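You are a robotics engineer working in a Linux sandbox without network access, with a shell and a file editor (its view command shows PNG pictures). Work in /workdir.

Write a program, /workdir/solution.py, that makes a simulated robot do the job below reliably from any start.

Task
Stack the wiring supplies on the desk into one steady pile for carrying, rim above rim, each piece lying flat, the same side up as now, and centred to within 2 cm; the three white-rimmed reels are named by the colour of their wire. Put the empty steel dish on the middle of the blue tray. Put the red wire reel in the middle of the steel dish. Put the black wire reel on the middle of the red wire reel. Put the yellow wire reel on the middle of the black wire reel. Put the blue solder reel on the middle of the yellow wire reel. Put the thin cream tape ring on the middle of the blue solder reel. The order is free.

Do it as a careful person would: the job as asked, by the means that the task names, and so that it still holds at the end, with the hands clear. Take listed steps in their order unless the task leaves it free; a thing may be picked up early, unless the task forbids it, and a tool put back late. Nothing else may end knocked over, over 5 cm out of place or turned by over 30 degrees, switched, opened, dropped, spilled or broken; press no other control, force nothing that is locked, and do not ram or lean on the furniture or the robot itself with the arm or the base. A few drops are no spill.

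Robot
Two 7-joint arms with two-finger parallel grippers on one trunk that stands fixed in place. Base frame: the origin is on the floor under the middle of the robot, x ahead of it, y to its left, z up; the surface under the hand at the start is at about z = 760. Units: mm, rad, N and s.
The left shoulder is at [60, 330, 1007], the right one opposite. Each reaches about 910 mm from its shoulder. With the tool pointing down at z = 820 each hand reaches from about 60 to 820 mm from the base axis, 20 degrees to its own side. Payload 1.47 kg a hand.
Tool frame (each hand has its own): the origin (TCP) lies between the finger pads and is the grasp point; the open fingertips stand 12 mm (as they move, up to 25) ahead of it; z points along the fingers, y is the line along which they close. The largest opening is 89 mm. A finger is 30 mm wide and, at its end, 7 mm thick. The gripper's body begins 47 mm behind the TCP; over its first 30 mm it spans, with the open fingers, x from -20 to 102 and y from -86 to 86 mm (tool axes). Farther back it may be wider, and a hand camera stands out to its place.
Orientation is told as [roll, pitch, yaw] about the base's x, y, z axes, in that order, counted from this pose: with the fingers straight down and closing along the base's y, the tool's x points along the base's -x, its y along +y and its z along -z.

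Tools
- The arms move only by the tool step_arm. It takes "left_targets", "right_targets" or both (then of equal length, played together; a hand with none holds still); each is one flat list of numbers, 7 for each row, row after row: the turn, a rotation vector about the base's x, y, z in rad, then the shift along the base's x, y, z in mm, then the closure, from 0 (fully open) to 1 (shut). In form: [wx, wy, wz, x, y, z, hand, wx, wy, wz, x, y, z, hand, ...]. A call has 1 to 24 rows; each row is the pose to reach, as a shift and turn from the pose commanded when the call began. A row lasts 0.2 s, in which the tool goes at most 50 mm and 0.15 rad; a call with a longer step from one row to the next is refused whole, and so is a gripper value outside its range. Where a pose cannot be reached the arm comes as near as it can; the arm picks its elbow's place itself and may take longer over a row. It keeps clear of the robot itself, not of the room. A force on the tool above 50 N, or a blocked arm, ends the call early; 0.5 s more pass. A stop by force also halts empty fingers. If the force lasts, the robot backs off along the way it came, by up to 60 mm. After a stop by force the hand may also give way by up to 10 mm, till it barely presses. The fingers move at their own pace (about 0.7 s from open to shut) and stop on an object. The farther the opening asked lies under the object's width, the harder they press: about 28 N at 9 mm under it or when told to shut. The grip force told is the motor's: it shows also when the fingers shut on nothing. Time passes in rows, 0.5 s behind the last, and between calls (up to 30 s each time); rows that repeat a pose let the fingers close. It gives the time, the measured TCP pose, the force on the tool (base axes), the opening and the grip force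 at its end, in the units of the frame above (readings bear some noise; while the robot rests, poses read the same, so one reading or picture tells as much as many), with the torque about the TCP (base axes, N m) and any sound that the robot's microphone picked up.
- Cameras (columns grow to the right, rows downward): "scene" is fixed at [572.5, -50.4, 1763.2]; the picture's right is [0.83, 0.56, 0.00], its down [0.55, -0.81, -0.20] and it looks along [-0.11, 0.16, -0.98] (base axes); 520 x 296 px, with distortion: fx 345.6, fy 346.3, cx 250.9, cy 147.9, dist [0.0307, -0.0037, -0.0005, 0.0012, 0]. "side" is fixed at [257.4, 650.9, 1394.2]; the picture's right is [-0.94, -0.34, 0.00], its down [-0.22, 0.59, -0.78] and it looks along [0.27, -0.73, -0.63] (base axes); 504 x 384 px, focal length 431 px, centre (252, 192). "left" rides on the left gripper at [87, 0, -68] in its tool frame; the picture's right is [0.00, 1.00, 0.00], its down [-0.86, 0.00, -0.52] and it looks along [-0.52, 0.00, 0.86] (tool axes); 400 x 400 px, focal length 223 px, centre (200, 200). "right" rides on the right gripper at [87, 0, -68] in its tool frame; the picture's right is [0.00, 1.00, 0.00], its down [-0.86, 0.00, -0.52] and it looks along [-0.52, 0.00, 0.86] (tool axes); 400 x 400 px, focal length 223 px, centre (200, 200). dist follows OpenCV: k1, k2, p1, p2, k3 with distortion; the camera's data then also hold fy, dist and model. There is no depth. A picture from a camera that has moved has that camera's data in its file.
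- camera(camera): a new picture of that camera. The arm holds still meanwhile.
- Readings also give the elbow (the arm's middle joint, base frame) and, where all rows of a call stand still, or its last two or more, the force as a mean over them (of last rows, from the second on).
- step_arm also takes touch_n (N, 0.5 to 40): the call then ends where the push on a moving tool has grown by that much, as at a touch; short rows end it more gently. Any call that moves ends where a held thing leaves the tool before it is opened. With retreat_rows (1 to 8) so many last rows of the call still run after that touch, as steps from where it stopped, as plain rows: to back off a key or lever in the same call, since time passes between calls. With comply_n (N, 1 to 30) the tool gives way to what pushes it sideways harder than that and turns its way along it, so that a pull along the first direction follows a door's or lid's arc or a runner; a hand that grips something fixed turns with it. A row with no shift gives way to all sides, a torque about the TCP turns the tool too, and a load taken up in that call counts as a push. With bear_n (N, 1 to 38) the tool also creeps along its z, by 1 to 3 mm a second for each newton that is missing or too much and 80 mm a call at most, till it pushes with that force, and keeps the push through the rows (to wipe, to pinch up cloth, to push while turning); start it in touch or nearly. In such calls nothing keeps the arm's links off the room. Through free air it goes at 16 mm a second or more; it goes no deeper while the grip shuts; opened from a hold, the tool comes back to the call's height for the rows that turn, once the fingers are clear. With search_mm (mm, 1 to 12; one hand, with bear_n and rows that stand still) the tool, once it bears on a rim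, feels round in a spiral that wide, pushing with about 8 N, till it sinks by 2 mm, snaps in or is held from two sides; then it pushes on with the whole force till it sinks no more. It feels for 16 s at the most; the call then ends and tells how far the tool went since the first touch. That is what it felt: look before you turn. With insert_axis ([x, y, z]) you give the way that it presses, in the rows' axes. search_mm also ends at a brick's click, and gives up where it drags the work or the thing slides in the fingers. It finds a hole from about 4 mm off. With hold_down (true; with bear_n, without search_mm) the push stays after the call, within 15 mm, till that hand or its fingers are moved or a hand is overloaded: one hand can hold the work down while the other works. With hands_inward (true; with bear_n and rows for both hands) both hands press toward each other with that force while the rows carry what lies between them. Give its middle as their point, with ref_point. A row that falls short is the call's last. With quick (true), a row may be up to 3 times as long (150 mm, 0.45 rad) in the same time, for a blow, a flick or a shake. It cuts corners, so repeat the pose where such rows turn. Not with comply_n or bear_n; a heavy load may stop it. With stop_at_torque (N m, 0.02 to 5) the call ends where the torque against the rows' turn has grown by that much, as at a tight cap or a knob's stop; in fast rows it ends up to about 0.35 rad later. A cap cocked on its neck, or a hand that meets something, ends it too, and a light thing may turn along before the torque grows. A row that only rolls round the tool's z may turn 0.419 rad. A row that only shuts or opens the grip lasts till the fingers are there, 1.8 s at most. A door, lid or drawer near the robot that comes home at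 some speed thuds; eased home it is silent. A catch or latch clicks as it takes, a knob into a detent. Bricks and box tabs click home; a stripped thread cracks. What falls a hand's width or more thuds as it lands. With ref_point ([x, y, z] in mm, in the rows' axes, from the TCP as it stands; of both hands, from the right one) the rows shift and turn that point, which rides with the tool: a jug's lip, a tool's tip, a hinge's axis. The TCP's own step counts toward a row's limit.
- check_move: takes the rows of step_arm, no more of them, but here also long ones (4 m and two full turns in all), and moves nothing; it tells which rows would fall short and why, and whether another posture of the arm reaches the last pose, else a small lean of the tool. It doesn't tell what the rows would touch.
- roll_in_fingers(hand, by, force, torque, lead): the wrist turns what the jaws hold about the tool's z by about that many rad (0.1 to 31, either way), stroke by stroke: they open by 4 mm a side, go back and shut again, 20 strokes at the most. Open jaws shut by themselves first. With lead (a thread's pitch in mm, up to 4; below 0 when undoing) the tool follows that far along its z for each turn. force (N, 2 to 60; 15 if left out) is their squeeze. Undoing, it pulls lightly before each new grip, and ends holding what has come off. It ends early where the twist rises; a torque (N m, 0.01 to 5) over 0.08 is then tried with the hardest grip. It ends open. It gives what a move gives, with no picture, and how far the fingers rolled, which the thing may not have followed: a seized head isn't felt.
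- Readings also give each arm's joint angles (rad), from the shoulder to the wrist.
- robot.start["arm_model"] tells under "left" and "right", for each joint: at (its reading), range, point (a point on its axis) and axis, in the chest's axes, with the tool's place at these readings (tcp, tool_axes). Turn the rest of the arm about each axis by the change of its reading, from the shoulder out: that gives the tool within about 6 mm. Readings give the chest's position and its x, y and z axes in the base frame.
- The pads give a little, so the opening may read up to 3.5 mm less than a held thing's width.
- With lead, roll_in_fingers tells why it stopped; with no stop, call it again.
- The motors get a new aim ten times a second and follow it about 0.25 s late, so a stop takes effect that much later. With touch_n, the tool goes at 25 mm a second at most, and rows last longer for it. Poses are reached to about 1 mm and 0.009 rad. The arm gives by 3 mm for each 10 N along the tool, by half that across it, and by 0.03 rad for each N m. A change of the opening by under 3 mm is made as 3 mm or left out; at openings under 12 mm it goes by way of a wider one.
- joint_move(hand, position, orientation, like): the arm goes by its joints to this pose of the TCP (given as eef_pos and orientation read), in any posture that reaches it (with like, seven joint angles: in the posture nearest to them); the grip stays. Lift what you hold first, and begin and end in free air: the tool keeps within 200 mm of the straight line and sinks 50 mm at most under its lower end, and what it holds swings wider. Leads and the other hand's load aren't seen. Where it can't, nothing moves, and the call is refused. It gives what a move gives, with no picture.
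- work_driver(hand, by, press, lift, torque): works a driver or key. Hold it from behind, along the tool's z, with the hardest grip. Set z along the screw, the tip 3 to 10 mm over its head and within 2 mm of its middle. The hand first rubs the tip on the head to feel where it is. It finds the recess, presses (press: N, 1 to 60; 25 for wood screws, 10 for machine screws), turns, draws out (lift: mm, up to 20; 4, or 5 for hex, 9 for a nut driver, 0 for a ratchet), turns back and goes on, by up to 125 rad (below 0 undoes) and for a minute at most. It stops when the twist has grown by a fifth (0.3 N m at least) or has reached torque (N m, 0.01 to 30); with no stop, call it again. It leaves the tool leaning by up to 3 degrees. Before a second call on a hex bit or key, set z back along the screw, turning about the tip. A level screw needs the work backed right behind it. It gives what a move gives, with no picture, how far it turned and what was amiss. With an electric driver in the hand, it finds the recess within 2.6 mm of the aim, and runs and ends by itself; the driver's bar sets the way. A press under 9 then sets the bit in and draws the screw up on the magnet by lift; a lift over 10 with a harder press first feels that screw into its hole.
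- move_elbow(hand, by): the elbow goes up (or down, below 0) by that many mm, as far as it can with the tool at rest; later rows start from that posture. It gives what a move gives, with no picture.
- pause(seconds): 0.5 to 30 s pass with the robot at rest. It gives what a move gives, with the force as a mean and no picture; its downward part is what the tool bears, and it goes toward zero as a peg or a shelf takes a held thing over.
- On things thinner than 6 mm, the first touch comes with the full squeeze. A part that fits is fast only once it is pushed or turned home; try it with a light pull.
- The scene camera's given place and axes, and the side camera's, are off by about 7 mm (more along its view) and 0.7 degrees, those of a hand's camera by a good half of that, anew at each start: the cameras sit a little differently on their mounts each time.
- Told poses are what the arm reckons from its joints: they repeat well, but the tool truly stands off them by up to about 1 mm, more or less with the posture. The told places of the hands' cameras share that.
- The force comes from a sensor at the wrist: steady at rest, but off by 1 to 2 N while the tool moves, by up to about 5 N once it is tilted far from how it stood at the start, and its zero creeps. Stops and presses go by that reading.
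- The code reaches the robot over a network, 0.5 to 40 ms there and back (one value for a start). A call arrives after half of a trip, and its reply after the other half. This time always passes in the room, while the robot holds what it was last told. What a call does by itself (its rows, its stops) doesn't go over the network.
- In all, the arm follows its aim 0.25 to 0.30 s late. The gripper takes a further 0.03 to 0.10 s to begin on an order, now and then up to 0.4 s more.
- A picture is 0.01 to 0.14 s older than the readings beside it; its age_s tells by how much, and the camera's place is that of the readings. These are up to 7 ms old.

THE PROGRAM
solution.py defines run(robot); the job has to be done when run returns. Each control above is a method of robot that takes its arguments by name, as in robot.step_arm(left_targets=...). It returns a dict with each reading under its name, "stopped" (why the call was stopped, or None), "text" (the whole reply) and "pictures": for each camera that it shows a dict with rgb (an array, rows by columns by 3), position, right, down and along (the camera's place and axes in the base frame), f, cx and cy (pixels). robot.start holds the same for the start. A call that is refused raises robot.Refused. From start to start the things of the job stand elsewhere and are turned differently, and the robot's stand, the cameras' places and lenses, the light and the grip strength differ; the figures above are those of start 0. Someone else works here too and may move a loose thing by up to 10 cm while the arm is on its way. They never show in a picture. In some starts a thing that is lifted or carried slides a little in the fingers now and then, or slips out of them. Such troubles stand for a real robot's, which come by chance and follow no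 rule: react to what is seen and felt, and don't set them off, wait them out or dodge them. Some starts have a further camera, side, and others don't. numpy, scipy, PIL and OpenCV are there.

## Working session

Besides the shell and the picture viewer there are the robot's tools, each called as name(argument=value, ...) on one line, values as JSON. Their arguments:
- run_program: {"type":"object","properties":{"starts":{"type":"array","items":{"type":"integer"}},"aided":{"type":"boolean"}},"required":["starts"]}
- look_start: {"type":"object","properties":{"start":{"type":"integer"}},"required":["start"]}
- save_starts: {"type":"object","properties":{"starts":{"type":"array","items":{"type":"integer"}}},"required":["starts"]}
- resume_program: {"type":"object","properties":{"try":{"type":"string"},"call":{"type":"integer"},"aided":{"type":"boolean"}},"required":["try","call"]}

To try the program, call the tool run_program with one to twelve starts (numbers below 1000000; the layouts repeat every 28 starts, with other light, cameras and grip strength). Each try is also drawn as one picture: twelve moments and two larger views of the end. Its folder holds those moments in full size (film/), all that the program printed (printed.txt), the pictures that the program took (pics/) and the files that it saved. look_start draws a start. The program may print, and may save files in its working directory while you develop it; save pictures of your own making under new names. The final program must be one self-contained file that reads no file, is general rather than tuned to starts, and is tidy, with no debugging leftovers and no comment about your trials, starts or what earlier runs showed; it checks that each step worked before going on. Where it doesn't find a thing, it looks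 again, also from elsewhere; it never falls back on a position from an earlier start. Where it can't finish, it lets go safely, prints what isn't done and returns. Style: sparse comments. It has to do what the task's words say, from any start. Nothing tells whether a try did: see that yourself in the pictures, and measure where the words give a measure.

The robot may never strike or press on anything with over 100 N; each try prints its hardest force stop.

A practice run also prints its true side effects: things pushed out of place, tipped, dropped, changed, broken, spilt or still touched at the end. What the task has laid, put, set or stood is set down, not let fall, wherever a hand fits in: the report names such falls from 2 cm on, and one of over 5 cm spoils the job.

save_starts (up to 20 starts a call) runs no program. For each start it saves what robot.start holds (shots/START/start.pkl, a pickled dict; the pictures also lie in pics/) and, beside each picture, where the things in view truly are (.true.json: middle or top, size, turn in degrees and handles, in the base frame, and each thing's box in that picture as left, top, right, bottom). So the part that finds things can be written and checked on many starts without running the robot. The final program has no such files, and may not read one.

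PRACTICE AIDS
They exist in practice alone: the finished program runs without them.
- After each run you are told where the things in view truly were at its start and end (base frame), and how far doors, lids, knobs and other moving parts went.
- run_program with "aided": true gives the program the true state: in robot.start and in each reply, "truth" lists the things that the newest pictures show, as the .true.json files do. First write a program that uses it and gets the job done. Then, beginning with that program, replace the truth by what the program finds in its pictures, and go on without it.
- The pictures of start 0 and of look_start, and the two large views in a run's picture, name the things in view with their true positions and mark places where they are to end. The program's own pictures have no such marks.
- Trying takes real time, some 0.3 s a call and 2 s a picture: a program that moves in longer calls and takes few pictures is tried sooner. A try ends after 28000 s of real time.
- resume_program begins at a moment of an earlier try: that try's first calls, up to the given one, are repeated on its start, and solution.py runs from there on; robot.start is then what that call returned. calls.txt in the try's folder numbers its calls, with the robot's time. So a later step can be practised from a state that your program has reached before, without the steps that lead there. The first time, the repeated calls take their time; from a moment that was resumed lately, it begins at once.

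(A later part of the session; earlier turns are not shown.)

```bash
cd /workdir; cat dev/p1.py dev/p2.py
```

```text
"""Stack the wiring supplies on the blue tray.

Units are mm and N. A hand's pose is [x, y, z, yaw, lean, roll], with the angles in degrees.
"""
from collections import namedtuple
from functools import lru_cache
from heapq import heappop, heappush
from itertools import permutations, product

import cv2
import numpy as np
from scipy.optimize import least_squares
from scipy.spatial import cKDTree
from scipy.spatial.transform import Rotation

DESK = 760.0
UP = np.array([0.0, 0.0, 1.0])
TOOL_DOWN = np.diag([-1.0, 1.0, -1.0])
CAMERA = np.array([87.0, 0.0, -68.0])
WIDEST = 88.9
REACH = 638.0
AMPLE = 25.0
TIGHT = 7.0

# seat: height of the surface that bears the next piece; bite: the fingertips' depth below the top
Piece = namedtuple("Piece", "name kind radius height seat bite")
TRAY = Piece("blue tray", "tray", 79.0, 20.0, 4.0, 0.0)
DISH = Piece("steel dish", "dish", 40.5, 32.0, 4.0, 14.0)
RED = Piece("red wire reel", "reel", 32.0, 32.0, 32.0, 9.0)
BLACK = Piece("black wire reel", "reel", 32.0, 32.0, 32.0, 24.0)
YELLOW = Piece("yellow wire reel", "reel", 32.0, 32.0, 32.0, 24.0)
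SOLDER = Piece("blue solder reel", "solder", 27.0, 26.0, 26.0, 20.0)
TAPE = Piece("tape ring", "tape", 16.5, 5.0, 5.0, 4.0)
ORDER = (TRAY, DISH, RED, BLACK, YELLOW, SOLDER, TAPE)
PILED_TOP = {piece: DESK + piece.height + sum(p.seat for p in ORDER[:i]) for i, piece in enumerate(ORDER)}
WIRE = {RED: (0.29, 0.08), BLACK: (0.02, 0.04), YELLOW: (0.08, 0.32)}
TRAY_HALF = np.array([65.0, 45.0])


class Setback(Exception):
    """A step did not work out."""


class Slip(Setback):
    def __init__(self, piece, place):
        super().__init__(f"the {piece.name} slipped out of the fingers")
        self.piece, self.place = piece, place


# ---------------------------------------------------------------- geometry

def turn(vector):
    return Rotation.from_rotvec(vector).as_matrix()


def attitude(poses):
    """The tool's axes; a positive lean lowers the hand camera."""
    return Rotation.from_euler("ZYX", poses[..., 3:] * [1, -1, 1], degrees=True).as_matrix() @ TOOL_DOWN


def angles_of(tool, near_yaw):
    angles = Rotation.from_matrix(tool @ TOOL_DOWN).as_euler("ZYX", degrees=True) * [1, -1, 1]
    angles[..., 0] = near_yaw + (angles[..., 0] - near_yaw + 180) % 360 - 180
    return angles


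def shifted(poses, shift):
    poses = np.array(poses, float)
    poses[..., :3] += shift
    return poses


def withdrawn(poses, height):
    """Back along the fingers, by so much in height."""
    axis = attitude(poses)[..., 2]
    return shifted(poses, axis * height / axis[..., 2:])


def between(start, goal, pace, turning=7.0):
    count = max(np.linalg.norm(goal[:3] - start[:3]) / pace, np.linalg.norm(goal[3:] - start[3:]) / turning)
    return np.linspace(start, goal, int(count) + 2)


def at(point, z):
    return np.array([point[0], point[1], z], float)


def gap(a, b):
    return np.linalg.norm(np.asarray(a)[..., :2] - np.asarray(b)[..., :2], axis=-1)


def circle(radius, count=48):
    angles = np.arange(count) * 2 * np.pi / count
    return radius * np.stack([np.cos(angles), np.sin(angles), 0 * angles], 1)


def outline(piece, count=72):
    """Points of a piece's top edge about its middle, and their outward normals."""
    if piece.kind != "tray":
        return circle(piece.radius, count), circle(1.0, count)
    points, normals = [], []
    for axis, sign in ((0, 1), (1, 1), (0, -1), (1, -1)):
        span = TRAY_HALF[1 - axis] - 9
        for along in np.linspace(-span, span, count // 4):
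            normals.append(sign * np.eye(3)[axis])
            points.append(normals[-1] * TRAY_HALF[axis] + along * np.eye(3)[1 - axis])
    return np.array(points), np.array(normals)


def tip_reach(opening):
    """How far the fingertips stand ahead of the TCP; they swing on 55 mm links."""
    return np.sqrt(55.0 ** 2 - (opening / 2 - 8.9) ** 2) - 30.0


def hand_boxes(opening):
    """The gripper as boxes [x0, x1, y0, y1, z0, z1] in tool axes; the camera sees the first seven."""
    half, tip = opening / 2, tip_reach(opening)
    side = [[-15.5, 15.5, half, half + 8, tip - 12, tip],
            [-16, 16, half, half + 13, tip - 50, tip - 10],
            [-16, 16, 0.8 * half + 2, 50 + 0.8 * half, tip - 95, tip - 45]]
    mirrored = [[x0, x1, -y1, -y0, z0, z1] for x0, x1, y0, y1, z0, z1 in side]
    body = [[-24, 24, -52, 52, -75, -46], [-31, 31, -52, 52, -110, -75], [-37, 37, -49, 49, -150, -110],
            [-58, -30, -18, 18, -116, -80], [76, 108, -18, 18, -97, -63], [30, 80, -8, 8, -125, -88]]
    return np.array(side + mirrored + body, float)


def box_points(box, pitch):
    grid = np.meshgrid(*[np.linspace(lo, hi, int((hi - lo) / pitch) + 2) for lo, hi in box.reshape(3, 2)])
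    points = np.stack(grid, -1).reshape(-1, 3)
    return points[((points == box[0::2]) | (points == box[1::2])).any(1)]


def hand_points(opening, pitch=16):
    wrist = [circle(38, 14) + z * UP for z in range(-160, -290, -20)]
    return np.vstack([box_points(box, 8 if box[5] > 10 else pitch) for box in hand_boxes(opening)] + wrist)


def fingertips(pose, opening):
    return pose[:3] + np.vstack([box_points(box, 5) for box in hand_boxes(opening)[[0, 3]]]) @ attitude(pose).T


class Sighting:
    """A piece's pose: the middle of its top edge, and its axes."""

    def __init__(self, piece, top, axes=np.eye(3)):
        self.piece, self.top, self.axes = piece, np.array(top, float), axes
        self.quality = self.shown = 0.0

    def world(self, points):
        return self.top + points @ self.axes.T

    def surface(self):
        rim = outline(self.piece, 64 if self.piece is TRAY else 32)[0]
        wall = [rim - depth * UP for depth in np.linspace(0, self.piece.height, 4)]
        lid = [rim[::2] * share for share in (0.35, 0.7) if self.piece is not TRAY]
        return self.world(np.vstack(wall + lid))

    def in_hand(self, pose):
        tool = attitude(pose)
        return Sighting(self.piece, (self.top - pose[:3]) @ tool, tool.T @ self.axes)

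    def in_room(self, pose):
        tool = attitude(pose)
        return Sighting(self.piece, pose[:3] + tool @ self.top, tool @ self.axes)

    @property
    def foot(self):
        return self.top - self.piece.height * self.axes[:, 2]

    @property
    def tilt(self):
        return float(np.degrees(np.arccos(min(1.0, self.axes[2, 2]))))


# ---------------------------------------------------------------- finding the pieces

class View:
    """One picture of a hand camera, with what the hand hides masked out."""

    def __init__(self, picture, pose, opening, mount=None):
        self.rgb = picture["rgb"].astype(np.float32)
        self.told = np.array(picture["position"]), np.array([picture[k] for k in ("right", "down", "along")])
        self.focal = np.array([picture["f"], picture.get("fy", picture["f"])])
        self.centre = np.array([picture["cx"], picture["cy"]]) - 0.5
        self.matrix = np.block([[np.diag(self.focal), self.centre[:, None]], [UP]])
        if picture.get("dist") is not None:
            self.rgb = cv2.undistort(self.rgb, self.matrix, np.array(picture["dist"], float))
        self.pose, self.opening = pose, opening
        red, green, blue = cv2.split(cv2.GaussianBlur(self.rgb, (0, 0), 0.6))
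        self.pale, self.blue = np.sqrt(red + 4) / 16, (green - red) / (green + red + 30)
        self.blue -= np.median(self.blue)
        self.cues = {TRAY: np.minimum(self.blue, 0.15), SOLDER: np.sqrt(blue + 4) / 10 - self.pale}
        self.calibrate(mount)

    def mounted(self, mount):
        position, axes = self.told
        return position + mount[:3] @ axes, turn(mount[3:]) @ axes

    def calibrate(self, mount):
        self.position, self.axes = self.mounted(np.zeros(6) if mount is None else mount)
        self.open = np.ones(self.rgb.shape[:2], np.float32)
        for box in hand_boxes(self.opening)[:7]:
            self.hide(self.pose[:3] + box_points(box, 200) @ attitude(self.pose).T, 14 if mount is None else 2)

    def hide(self, points, border=2):
        if ((points - self.position) @ self.axes[2]).min() > 5:
            hull = cv2.convexHull(np.round(self.project(points)).astype(np.int32))
            cv2.fillConvexPoly(self.open, hull, 0)
            cv2.polylines(self.open, [hull], True, 0, 2 * border)

    def project(self, points, placed=None):
        position, axes = placed or (self.position, self.axes)
        local = (points - position) @ axes.T
        return local[..., :2] / np.maximum(local[..., 2:], 1e-3) * self.focal + self.centre

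    def sampler(self, points):
        pixels = self.project(points).astype(np.float32).reshape(-1, points.shape[-2], 2).clip(-9, 9999)
        return lambda image: cv2.remap(image, pixels, None, cv2.INTER_LINEAR).reshape(points.shape[:-1] + image.shape[2:])

    def visible(self, points):
        return self.sampler(points)(self.open) > 0.99

    def values(self, image, points):
        """The picture's values at those of the points that show."""
        sample = self.sampler(points)
        return sample(image)[sample(self.open) > 0.99]

    def pixel_size(self, point):
        return float(np.linalg.norm(point - self.position) / self.focal[0])

    def cue(self, piece):
        return self.cues.get(piece, self.pale)


def level_grid(middle, z, half, pitch):
    steps = np.arange(-half, half + pitch, pitch)
    return np.stack(np.broadcast_arrays(middle[0] + steps[None, :], middle[1] + steps[:, None], z), -1)


def edge_offsets(view, seen, span, least_pixels):
    """Search across a piece's outline for its edge.

    A row for each point of the outline: whether it shows, whether it has an edge, the edge's offset,
    the size of a pixel, and how far a shift or turn of the piece would move the outline there.
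    """
    piece = seen.piece
    points, normals = outline(piece)
    size = view.pixel_size(seen.top)
    span, step = max(span, least_pixels * size), np.full(len(points), max(size, 0.8))
    offsets = np.arange(-span, span + 1e-6, 0.25 * size)
    toward = (view.position - seen.world(points)) @ seen.axes
    facing = toward[:, 2] > 0.15 * np.linalg.norm(toward, axis=1)
    slope = (toward * normals).sum(1) / np.maximum(toward[:, 2], 1)

    def across(shift):
        reach = offsets + shift[:, None]
        return view.sampler(seen.world(points[:, None] + reach[..., None] * normals[:, None]))(view.cue(piece))

    if piece is TRAY:
        points = points + np.maximum(0, piece.height * slope - 3)[:, None] * normals
    if piece is TAPE:
        points, band = points - 1.5 * normals - 2.5 * UP, 1.5 + 2.5 * np.abs(slope)
        inner, step = np.maximum(band - step, 0), band + step
        response = np.minimum(across(inner) - across(step), across(-inner) - across(-step))
    elif piece is DISH:
        points, step = points - 0.6 * normals, 0.8 + step
        response = across(0 * step) - 0.7 * across(step) - 0.3 * across(-step)
    else:
        response = across(-step) - across(step)
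    margin = step[:, None] * normals
    shown = facing & view.visible(seen.world(points + 1.3 * margin)) & view.visible(seen.world(points - margin))
    best = (response * (1 - 0.4 * (offsets / span) ** 2)).argmax(1)
    strong = response[np.arange(len(best)), best] > (0.02 if piece is DISH else 0.035)
    outward = normals - slope[:, None] * UP
    return np.c_[shown, shown & strong, offsets[best], np.full(len(best), size), outward, np.cross(points, outward) / 30]


def refine(views, seen, free=False, span=4.0):
    """Fit the outline to the pictures: in its plane or, if free, also in height and tilt."""
    piece = seen.piece
    unknowns = [0, 1, 5] if piece is TRAY else [0, 1, 2, 3, 4] if free else [0, 1]
    for reach in ((span, 3), (span, 3), (span / 2, 2), (1.5, 1.5)):
        table = np.vstack([edge_offsets(view, seen, *reach) for view in views])
        shown, edges = table[:, 0], table[table[:, 1] > 0]
        if len(edges) < 10:
            return Sighting(piece, seen.top, seen.axes)
        offsets, sizes, design = edges[:, 2], edges[:, 3], edges[:, 4:][:, unknowns]
        weights, step = np.ones(len(edges)), np.zeros(6)
        for _ in range(6):
            normal = design.T * weights
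            step[unknowns] = np.linalg.solve(normal @ design + 0.02 * np.eye(len(unknowns)), normal @ offsets)
            errors = offsets - design @ step[unknowns]
            weights = 1 / (1 + (errors / (0.6 * sizes + 0.2)) ** 2)
        seen = Sighting(piece, seen.world(step[:3]), seen.axes @ turn(step[3:] / 30))
    seen.shown = shown.mean()
    seen.quality = (np.abs(errors) < 0.8 * sizes + 0.5).sum() / max(shown.sum(), 24)
    return seen


def looks_right(view, seen):
    """Check the colours of the top face against the kind of piece."""
    def level(image, radii, share=50):
        values = view.values(image, seen.world(np.vstack([circle(radius, 24) for radius in radii])))
        return np.percentile(values, share) if len(values) > 3 else np.nan

    piece = seen.piece
    if piece is TRAY:
        return np.percentile(np.r_[view.values(view.blue, seen.world(0.9 * outline(TRAY)[0])), 0], 30) > 0.1
    if piece is SOLDER:
        return level(view.blue, (19, 23), 20) > 0.1 and level(view.rgb[..., 2], (4,), 25) < 0.8 * level(view.rgb[..., 2], (21,))
    if piece is DISH:
        return level(view.blue, (15,)) < 0.1
    if piece is TAPE:
        return level(view.blue, (15,)) < 0.1 and level(view.pale, (5, 9)) < level(view.pale, (15,)) - 0.05
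    face = level(view.pale, (14, 26), 15)
    even = face > max(0.45, 0.75 * level(view.pale, (14, 26)))
    return even and level(view.blue, (14, 26)) < 0.1 and level(view.pale, (4, 6), 20) < 0.9 * face


def candidates(view, piece, z, around, within, least_score):
    """Rough places where the picture has edges like those of the piece, lying level with its top at height z."""
    pitch = {TRAY: 4.0, DISH: 1.5, TAPE: 1.5}.get(piece, 2.0)
    grid = level_grid(around, z, within + piece.radius + 8, pitch)
    sample = view.sampler(grid)
    flat = cv2.GaussianBlur(sample(view.cue(piece)), (0, 0), 0.8)
    shown = cv2.erode((sample(view.open) > 0.99).astype(np.uint8), np.ones((3, 3), np.uint8))
    slope = np.stack([cv2.Sobel(flat, cv2.CV_32F, 1, 0), cv2.Sobel(flat, cv2.CV_32F, 0, 1)]) / 8
    slope *= shown / np.maximum(np.hypot(*slope), 0.012)

    points, normals = outline(piece, 96)
    if piece in (DISH, TAPE):
        inner = 4 if piece is TAPE else 3
        points, normals = np.vstack([points + normals, points - inner * normals]), np.vstack([1.3 * normals, -0.7 * normals])
    half = int(piece.radius / pitch) + 3
    spins = [turn(angle * UP) for angle in np.radians(np.arange(0, 180, 6 if piece is TRAY else 180))]
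    scores = np.zeros((len(spins),) + flat.shape, np.float32)
    for (i, spin), axis in product(enumerate(spins), (0, 1)):
        cells = np.round(points @ spin.T / pitch).astype(int) + half
        kernel = np.zeros((2 * half + 1, 2 * half + 1), np.float32)
        np.add.at(kernel, (cells[:, 1], cells[:, 0]), -(normals @ spin.T)[:, axis] / len(points))
        scores[i] += cv2.filter2D(slope[axis], -1, kernel, borderType=cv2.BORDER_CONSTANT)
    score, spin = scores.max(0), scores.argmax(0)

    for _ in range(6):
        row, column = np.unravel_index(score.argmax(), score.shape)
        if score[row, column] < least_score:
            break
        cv2.circle(score, (int(column), int(row)), int(0.5 * piece.radius / pitch), 0, -1)
        yield Sighting(piece, grid[row, column], spins[spin[row, column]])


def convincing(views, fits, around, within, least_quality, least_shown):
    found = []
    for seen in sorted(fits, key=lambda seen: -seen.quality * seen.shown):
        if seen.quality > least_quality and seen.shown > least_shown and gap(seen.top, around) < within:
            if all(gap(seen.top, other.top) > seen.piece.radius for other in found):
                found += [seen] if all(looks_right(view, seen) for view in views) else []
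    return found


def detect(view, piece, z, around=None, within=380.0, least_shown=0.55):
    """The level pieces of this kind whose top edge is at height z, the best first."""
    if around is None:
        around = view.position + view.axes[2] * 200
    fits = [refine([view], rough, span=8 if piece is TRAY else 3.5)
            for rough in candidates(view, piece, z, around, within, least_shown / 2)]
    return convincing([view], fits, around, within, 0.65, least_shown)


def detect_anyhow(views, piece, around, within):
    """The pieces of this kind, level or leaning on something, on which several views agree."""
    fits = []
    for view, lift in product(views, (4, 22)):
        for rough in candidates(view, piece, DESK + piece.height + lift, around, within, 0.15):
            for spin in np.vstack([np.zeros(3), circle(0.45, 6)]):
                fit = refine(views, refine(views, Sighting(piece, rough.top, turn(spin)), True, 9), True)
                if fit.tilt < 7 and abs(fit.foot[2] - DESK) < 5:
                    fit = refine(views, Sighting(piece, at(fit.top, DESK + piece.height)))
                fits += [fit] if fit.foot[2] > DESK - 1 and fit.tilt < 55 else []
    return convincing(views, fits, around, within, 0.75, 0.65)


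def wire_colour(views, seen):
    """How red and how yellow the wire between a reel's flanges is; None if it doesn't show."""
    colours = []
    for view in views:
        toward = (view.position - seen.top) @ seen.axes
        if np.hypot(*toward[:2]) > 0.52 * toward[2]:
            angles = np.arctan2(toward[1], toward[0]) + np.linspace(-0.6, 0.6, 9)
            wall = np.array([[26 * np.cos(a), 26 * np.sin(a), -depth] for a in angles for depth in (22, 24, 26, 27)])
            wire, face = [view.values(view.rgb, seen.world(points)) for points in (wall, circle(20, 24))]
            if len(wire) > 26 and len(face) > 5:
                colour = -np.diff(np.median(wire, 0) / np.median(face, 0))
                colours.append(colour / max(1.0, np.linalg.norm(colour) / 0.35))
    return np.median(colours, 0) if colours else None


def colour_misfit(piece, colour):
    return 0.15 if colour is None else np.linalg.norm(colour - WIRE[piece])


def grouped_sightings(views, piece):
    """The (view, sighting) pairs of a kind of piece on the desk, by place, the best supported place first."""
    pairs = [(view, seen) for view in views for seen in detect(view, piece, DESK + piece.height)]
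    groups = []
    for pair in sorted(pairs, key=lambda pair: pair[0].pixel_size(pair[1].top)):
        group = next((group for group in groups if gap(group[0][1].top, pair[1].top) < 16), None)
        if group:
            group.append(pair)
        else:
            groups.append([pair])
    return sorted(groups, key=lambda group: -sum((seen.quality * seen.shown) ** 4 for _, seen in group))


def merged(piece, group):
    weights = [(seen.quality * seen.shown / view.pixel_size(seen.top)) ** 4 for view, seen in group]
    top = np.average([seen.top for _, seen in group], 0, weights)
    return Sighting(piece, top, group[int(np.argmax(weights))][1].axes)


def identify(views, wanted):
    """Where each of the wanted pieces lies on the desk, as far as the views show it."""
    found = {}
    reels = [piece for piece in wanted if piece in WIRE]
    groups = grouped_sightings(views, RED)[:len(reels)] if reels else []
    colours = [wire_colour([view for view, _ in group], merged(RED, group)) for group in groups]
    names = min(permutations(reels, len(groups)), key=lambda names: sum(map(colour_misfit, names, colours)))
    for piece, group in zip(names, groups):
        found[piece] = merged(piece, group)
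    for piece in (piece for piece in (SOLDER, TRAY, DISH, TAPE) if piece in wanted):
        for seen in (merged(piece, group) for group in grouped_sightings(views, piece)):
            if all(gap(seen.top, other.top) > 40 for other in found.values()):
                found[piece] = seen
                break
    return found


def solve_mounts(views_by_hand):
    """Correct each hand camera's mount so that all views agree on where the reels are."""
    hand_of = {view: i for i, views in enumerate(views_by_hand) for view in views}
    groups = grouped_sightings(hand_of, RED)[:3] + grouped_sightings(hand_of, SOLDER)[:1]
    marks = [(view, i, seen.top[2], view.project(seen.top))
             for i, group in enumerate(groups) for view, seen in group if seen.shown * seen.quality > 0.75]
    spread = np.tile([3.0] * 3 + [0.006] * 3, len(views_by_hand))

    def errors(x):
        mounts, places = (x[:len(spread)] * spread).reshape(-1, 6), x[len(spread):].reshape(-1, 2)
        misses = [view.project(at(places[i], z), view.mounted(mounts[hand_of[view]])) - pixel for view, i, z, pixel in marks]
        misses = np.ravel(misses) / 0.5
        return np.r_[misses / (1 + (misses / 2) ** 2) ** 0.25, x[:len(spread)]]

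    guess = np.r_[0 * spread, np.ravel([group[0][1].top[:2] for group in groups])]
    return (least_squares(errors, guess).x[:len(spread)] * spread).reshape(-1, 6)
```

```bash
cd /workdir; cat dev/p3.py dev/p4.py
```

```text
# ---------------------------------------------------------------- finding what is in the way

def depth_points(view, neighbours):
    """Plane-sweep stereo: the points off the desk on which a picture and its neighbours agree."""
    def grey(other):
        return cv2.GaussianBlur(np.sqrt(other.rgb.mean(2) + 4), (0, 0), 0.7)

    def mean(image):
        return cv2.blur(image, (7, 7))

    def agreement(plane):
        first, second = np.zeros_like(own), np.zeros_like(own)
        for other, picture in zip(neighbours, pictures):
            warp = other.matrix @ other.axes @ (view.axes.T + np.outer(view.position - other.position, plane)) @ unproject
            seen = cv2.warpPerspective(picture, warp, own.shape[::-1], flags=cv2.INTER_LINEAR | cv2.WARP_INVERSE_MAP)
            seen_mean = mean(seen)
            match = 2 * (mean(own * seen) - own_mean * seen_mean) / (own_spread + mean(seen * seen) - seen_mean ** 2)
            match -= 0.15 * np.abs(own_mean - seen_mean)
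            first, second = np.maximum(first, match), np.maximum(second, np.minimum(first, match))
        return (first + second) / 2

    own, pictures = grey(view), [grey(other) * other.open for other in neighbours]
    own_mean, unproject = mean(own), np.linalg.inv(view.matrix)
    own_spread = mean(own * own) - own_mean ** 2 + 0.004
    nearness = np.linspace(1 / 560, 1 / 130, 100)
    on_desk = np.maximum(*[agreement(view.axes[:, 2] / (z - view.position[2])) for z in (DESK, DESK + 5)])
    best, layer = np.maximum(0.7, on_desk + 0.12), np.zeros(own.shape, np.int16)
    for i, near in enumerate(nearness):
        match = agreement(near * UP)
        layer[match > best] = i
        best = np.maximum(best, match)
    layer[cv2.erode(view.open, np.ones((7, 7))) < 1] = 0
    cv2.filterSpeckles(layer, 0, 30, 1)
    rows, columns = np.nonzero(layer)
    rays = np.stack([columns, rows, np.ones(len(rows))], 1) @ unproject.T @ view.axes
    return view.position + rays / nearness[layer[rows, columns], None]


def thinned(points, pitch=5.0):
    return np.unique(np.round(points / pitch), axis=0) * pitch


def apart_from(points, pieces, margin):
    for seen in pieces:
        points = points[(gap(points, seen.top) > seen.piece.radius + margin) | (points[:, 2] > seen.top[2] + 2 * margin)]
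    return points


def standing_things(sweeps, pieces):
    """Points of whatever rises from the desk or hangs over it, from rows of neighbouring views."""
    clouds = []
    for views in sweeps:
        for i in range(1, len(views) - 1):
            points = depth_points(views[i], views[max(0, i - 2):i] + views[i + 1:i + 3])
            clouds.append(thinned(points[(points[:, 2] > DESK + 13) & (points[:, 2] < DESK + 260)], 2.5))
    points = np.vstack(clouds)
    votes = sum(cKDTree(cloud).query(points, distance_upper_bound=5)[0] < 5 for cloud in clouds)
    points = apart_from(points[votes >= 2], pieces, 14)
    near = cKDTree(points).query_ball_point(points, 7.0)
    points = thinned(np.array([points[indices].mean(0) for indices in near]), 2.0)
    # Unseen space counts as filled: under low things, and behind high ones.
    low, high = points[points[:, 2] < DESK + 120], points[points[:, 2] >= DESK + 120]
    below = np.vstack([low - depth * UP for depth in range(8, 120, 8)])
    behind = np.vstack([high + high * [1, 1, 0] / gap(high, [0, 0])[:, None] * depth for depth in range(12, 60, 12)])
    return np.vstack([points, thinned(below[below[:, 2] > DESK], 3.0), thinned(behind, 8.0)])


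def lying_things(views, pieces, standing):
    """Points of pale flat things on the desk, such as sachets and leads."""
    grid = level_grid([600, 0], DESK + 2, 420, 3.0)
    bright, total = np.zeros(grid.shape[:2]), np.zeros(grid.shape[:2])
    for view in views:
        clear = view.open.copy()
        for pixel in thinned(view.project(standing[standing[:, 2] < DESK + 120]).clip(-9, 999), 4).astype(int).tolist():
            cv2.circle(clear, pixel, 7, 0, -1)
        sample = view.sampler(grid)
        pale, shown = sample(view.pale), (sample(clear) > 0.99) & (gap(grid, view.position) < 330)
        if shown.any():
            bright += shown & (pale > np.median(pale[shown]) + 0.22)
            total += shown
    return apart_from(grid[bright > 0.6 * total], pieces, 5)


class Obstacles:
    def __init__(self, *clouds):
        self.tree = cKDTree(np.vstack([np.full((1, 3), 1e4), *clouds]))

    def distance(self, points, limit=AMPLE):
        return np.minimum(self.tree.query(points, distance_upper_bound=limit)[0], limit)

    def clearance(self, shape, poses, limit=AMPLE):
        """The room round a shape in tool axes, at each pose; the desk counts for all but the fingers."""
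        points = poses[:, None, :3] + shape @ attitude(poses).transpose(0, 2, 1)
        over_desk = points[:, shape[:, 2] < -45, 2].min(1) - DESK
        return np.minimum(self.distance(points, limit).min(1), over_desk)


class Floor:
    """The desk seen from above."""

    def __init__(self, standing, lying):
        self.standing = Obstacles(thinned(standing[standing[:, 2] < DESK + 120] * [1, 1, 0], 3.0))
        self.lying = Obstacles(lying * [1, 1, 0])

    def hazard(self, piece, places):
        """From 0, where a piece has bare desk under it, to 1 over a thing that would tip it if it fell."""
        limit = piece.radius + 12
        standing, lying = [(limit - things.distance(places * [1, 1, 0], limit)) / 12 for things in (self.standing, self.lying)]
        return np.maximum(standing.clip(0, 1), 0.3 * lying.clip(0, 1))


# ---------------------------------------------------------------- the arms

class Hand:
    def __init__(self, robot, name):
        self.robot, self.name = robot, name
        self.side = 1 if name == "left" else -1
        self.shoulder = np.array([60.0, 330.0 * self.side, 1007.0])
        self.pose, self.asked, self.mount, self.load = np.zeros(6), WIDEST, None, None
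        # The yaw is counted beyond half a turn, in step with the last joint.
        self.pose[3] = self.side * (np.degrees(robot.start[name + "_joint angles"][-1]) + 180)
        self.note(robot.start)

    def note(self, reply):
        tool = Rotation.from_euler("xyz", reply[self.name + "_orientation"]).as_matrix() @ TOOL_DOWN
        self.pose = np.r_[reply[self.name + "_eef_pos"], angles_of(tool, self.pose[3])]
        self.opening = reply[self.name + "_width"]

    def look(self):
        view = View(self.robot.camera(camera=self.name)["pictures"][self.name], self.pose, self.opening, self.mount)
        if self.load:
            self.measure_load(view)
        return view

    def measure_load(self, view):
        """See how the piece sits in the fingers now, and mask it out of the view."""
        piece, expected = self.load.piece, self.load.in_room(self.pose)
        nudges = [attitude(self.pose) @ [x, 0, z] for x, z in product((0, -7, 7), (0, 7))]
        fits = [refine([view], Sighting(piece, expected.top + nudge, expected.axes), piece is not TAPE, 5) for nudge in nudges]
        fits = [fit for fit in fits if abs(fit.in_hand(self.pose).top[1]) < 4 and np.linalg.norm(fit.top - expected.top) < 22]
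        best = max(fits, key=lambda fit: fit.quality, default=None)
        if best and best.quality > 0.65:
            now = best.in_hand(self.pose)
            self.load.top[1] = now.top[1]
            if np.linalg.norm(now.top - self.load.top) > 3.5 or np.linalg.norm(now.axes[:, 2] - self.load.axes[:, 2]) > 0.06:
                self.load = now
        view.hide(self.load.in_room(self.pose).surface())

    def holds(self, piece):
        return abs(self.opening - 2 * piece.radius + 1) < 4

    def play(self, poses, **guard):
        origin, closure = self.pose, 1 - self.asked / WIDEST
        for first in range(0, len(poses), 24):
            part = poses[first:first + 24]
            turns = Rotation.from_matrix(attitude(part) @ attitude(origin).T).as_rotvec()
            rows = np.hstack([turns, part[:, :3] - origin[:3], np.full((len(part), 1), closure)])
            reply = self.robot.step_arm(**{self.name + "_targets": rows.ravel().tolist()}, **guard)
            self.note(reply)
            if self.load and reply["stopped"]:
                self.note(self.robot.pause(seconds=0.5))
            if self.load and not self.holds(self.load.piece):
                piece, self.load = self.load.piece, None
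                raise Slip(piece, self.pose[:3])
            if reply["stopped"]:
                return reply["stopped"]
            origin = part[-1]
        return None

    def move(self, *poses, paces=(12.0,)):
        legs = zip((self.pose,) + poses, poses, paces * len(poses))
        stopped = self.play(np.vstack([np.vstack([between(a, b, pace)[1:], b]) for a, b, pace in legs] + [poses[-1]]))
        if stopped or np.linalg.norm(self.pose - poses[-1]) > 6:
            raise Setback(f"the {self.name} hand didn't arrive ({stopped or 'out of reach'})")

    def feel(self, *poses, force=3.0, pace=2.0):
        """Move slowly through the poses; tells whether a touch came first."""
        legs = [between(a, b, pace)[1:] for a, b in zip((self.pose,) + poses, poses)]
        return bool(self.play(np.vstack(legs), touch_n=force))

    def rise(self, by):
        self.move(shifted(self.pose, by * UP), paces=(8.0,))

    def set_opening(self, opening):
        opening = min(opening, WIDEST)
        if opening != self.asked:
            self.asked = opening
            self.play(np.tile(self.pose, (3, 1)))

    def let_go(self):
        piece, self.load = self.load.piece, None
        self.set_opening(2 * piece.radius + 14)

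    def stretch(self, poses):
        """The distance that upper arm and forearm have to span."""
        axis = attitude(poses)[..., 2]
        arm = poses[..., :3] - 247 * axis - self.shoulder
        along = (arm * axis).sum(-1)
        return np.hypot(along, np.sqrt((arm ** 2).sum(-1) - along ** 2) - 76)

    def awkwardness(self, poses):
        """A cost in mm of clearance; infinite beyond the arm's reach or the last joint's range."""
        arm = poses[:, :3] - self.shoulder
        winding = self.side * (poses[:, 3] - np.degrees(np.arctan2(arm[:, 1], arm[:, 0])))
        stretch = self.stretch(poses)
        cost = 0.2 * np.hypot(poses[:, 4], poses[:, 5]) + 0.015 * np.abs(winding - 50) + 0.1 * np.maximum(30 - winding, 0)
        cost += 0.2 * np.maximum(stretch - 625, 0) + 0.01 * gap(poses, self.shoulder)
        return np.where((stretch < REACH) & (winding > 15) & (winding < 320), cost, np.inf)

    def attitudes(self, leans=(0,), rolls=(0,), pitch=10):
        return np.array([(0, 0, 0, self.side * yaw, lean, roll)
                         for yaw, lean, roll in product(range(-90, 370, pitch), leans, rolls)], float)

    def shape(self):
        points = hand_points(self.opening)
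        return np.vstack([points, self.load.surface()]) if self.load else points

    def route(self, goal, obstacles, floor):
        """Two waypoints for a way to the goal that keeps clear, and a load low and over bare desk; or None."""
        start, shape = self.pose, self.shape()
        ends = np.array([start, goal])
        room_at_ends = obstacles.clearance(shape, ends)

        @lru_cache(None)
        def lack(a, b, coarseness=1):
            poses = between(np.array(a), np.array(b), 9.0 * coarseness, 4.0 * coarseness)
            if self.stretch(poses).max() > REACH + 6:
                return np.inf
            wanted = (room_at_ends - 2 + 0.06 * np.linalg.norm(poses[:, None, :3] - ends[:, :3], axis=2)).min(1)
            return max(0.0, (np.minimum(wanted, AMPLE - 3) - obstacles.clearance(shape, poses)).max())

        if self.load:
            level = start[2] + max(0.0, DESK + 40 - self.load.in_room(start).foot[2])
        else:
            level = max(start[2], goal[2], DESK + 70)
        detours = np.vstack([np.zeros(3), circle(45, 8), circle(100, 8), circle(180, 8)])
        ways = []
        for out, back in product(detours, detours):
            way = np.array([start, shifted(start, out), shifted(goal, back), goal])
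            detour = np.linalg.norm([out, back])
            if self.load:
                track = np.linspace(way[:-1, :3], way[1:, :3], 24)
                detour += 8 * floor.hazard(self.load.piece, track).mean(0) @ gap(way[:-1], way[1:])
            for rise in (0, 25, 55, 100, 160):
                way[1:3, 2] = level + rise
                length = np.linalg.norm(np.diff(way[:, :3], axis=0), axis=1).sum()
                ways.append((length + detour + rise * (3 if self.load else 1), way.copy()))
        least, best = max(4.0, min(room_at_ends.min(), AMPLE - 3) - 4), None
        for _, way in sorted(ways, key=lambda option: option[0]):
            a, b, c, d = map(tuple, way)
            if all(lack(*leg, coarseness) < least - 1 for coarseness in (5, 1) for leg in ((a, b), (c, d), (b, c))):
                least, best = max(lack(*leg, 1) for leg in ((a, b), (c, d), (b, c))), way[1:3]
            if least <= 1 or lack.cache_info().misses > 1500:
                break
        return best


Choice = namedtuple("Choice", "hand pose room")


def choose(options, opening, hard, soft=None, shifts=((0, 0, 0),)):
    """Of each hand's poses, the one with the most room; soft obstacles only count close to the fingertips."""
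    shape = hand_points(opening)
    ranked = [(cost, hand, pose) for hand, poses in options for cost, pose in zip(hand.awkwardness(poses), poses)]
    best, top_score = Choice(None, None, 0.0), -np.inf
    for cost, hand, pose in sorted(ranked, key=lambda option: option[0]):
        if AMPLE + 12 - cost <= top_score or cost == np.inf:
            break
        sweep = shifted(np.tile(pose, (len(shifts), 1)), shifts)
        if hand.stretch(sweep).max() > REACH + 3:
            continue
        room = hard.clearance(shape, sweep).min()
        score = room - cost - (50 if room < TIGHT else 0)
        score += 1.5 * soft.distance(fingertips(pose, opening), 8).min() if soft else 12
        if score > top_score:
            best, top_score = Choice(hand, pose, room), score
    return best


def grasp_poses(seen, poses):
    """Put the fingertips round a piece, at these attitudes to it; of leaning fingers, their low corners."""
    piece, inset = seen.piece, np.sign(poses[:, 4]) * np.minimum(7.5 + 0.22 * np.abs(poses[:, 4]), 14)
    tips = np.stack(np.broadcast_arrays(inset, 0, tip_reach(2 * piece.radius)), 1)
    corner = (15.5 - np.abs(inset)) * np.abs(np.sin(np.radians(poses[:, 4])))
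    places = np.outer(corner - piece.bite, UP) - np.einsum("nij,nj->ni", attitude(poses), tips)
    poses = np.c_[seen.world(places), angles_of(seen.axes @ attitude(poses), poses[:, 3])]
    return poses[[fingertips(pose, 2 * piece.radius)[:, 2].min() > DESK for pose in poses]] if seen.tilt else poses


def hook_poses(place, poses):
    """Put a corner of the shut fingers into a ring."""
    tool = attitude(poses)
    downhill = -np.sign(tool[:, 2, :2])
    inner, corner = [np.einsum("nij,nj->ni", tool, np.c_[downhill * half, np.full(len(poses), tip_reach(0))])
                     for half in ([11.5, 3.5], [15.5, 7.0])]
    return np.c_[place[:2] - inner[:, :2], DESK + 1 - corner[:, 2], poses[:, 3:]]


def look_poses(point, height, poses, aside):
    """Put the camera so high over a point, which it sees that far aside (a tangent) from its middle column."""
    tool = attitude(poses)
    ray = tool @ [-0.25, aside, 1]
    return np.c_[point + ray * height / ray[:, 2:] - tool @ CAMERA, poses[:, 3:]]


def setting_pose(load, spot, pose):
    """The pose near this attitude that puts the held piece level with its foot on the spot."""
    axis = load.in_room(pose).axes[:, 2]
    levelling = turn(np.cross(axis, UP) * np.arccos(min(1.0, axis[2])) / max(np.hypot(*axis[:2]), 1e-9))
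    angles = angles_of(levelling @ attitude(pose), pose[3])
    pose = np.r_[0, 0, 0, pose[3], angles[1] if abs(angles[1] - pose[4]) > 3 else pose[4], pose[5]]
    return shifted(pose, spot - load.in_room(pose).foot)
```

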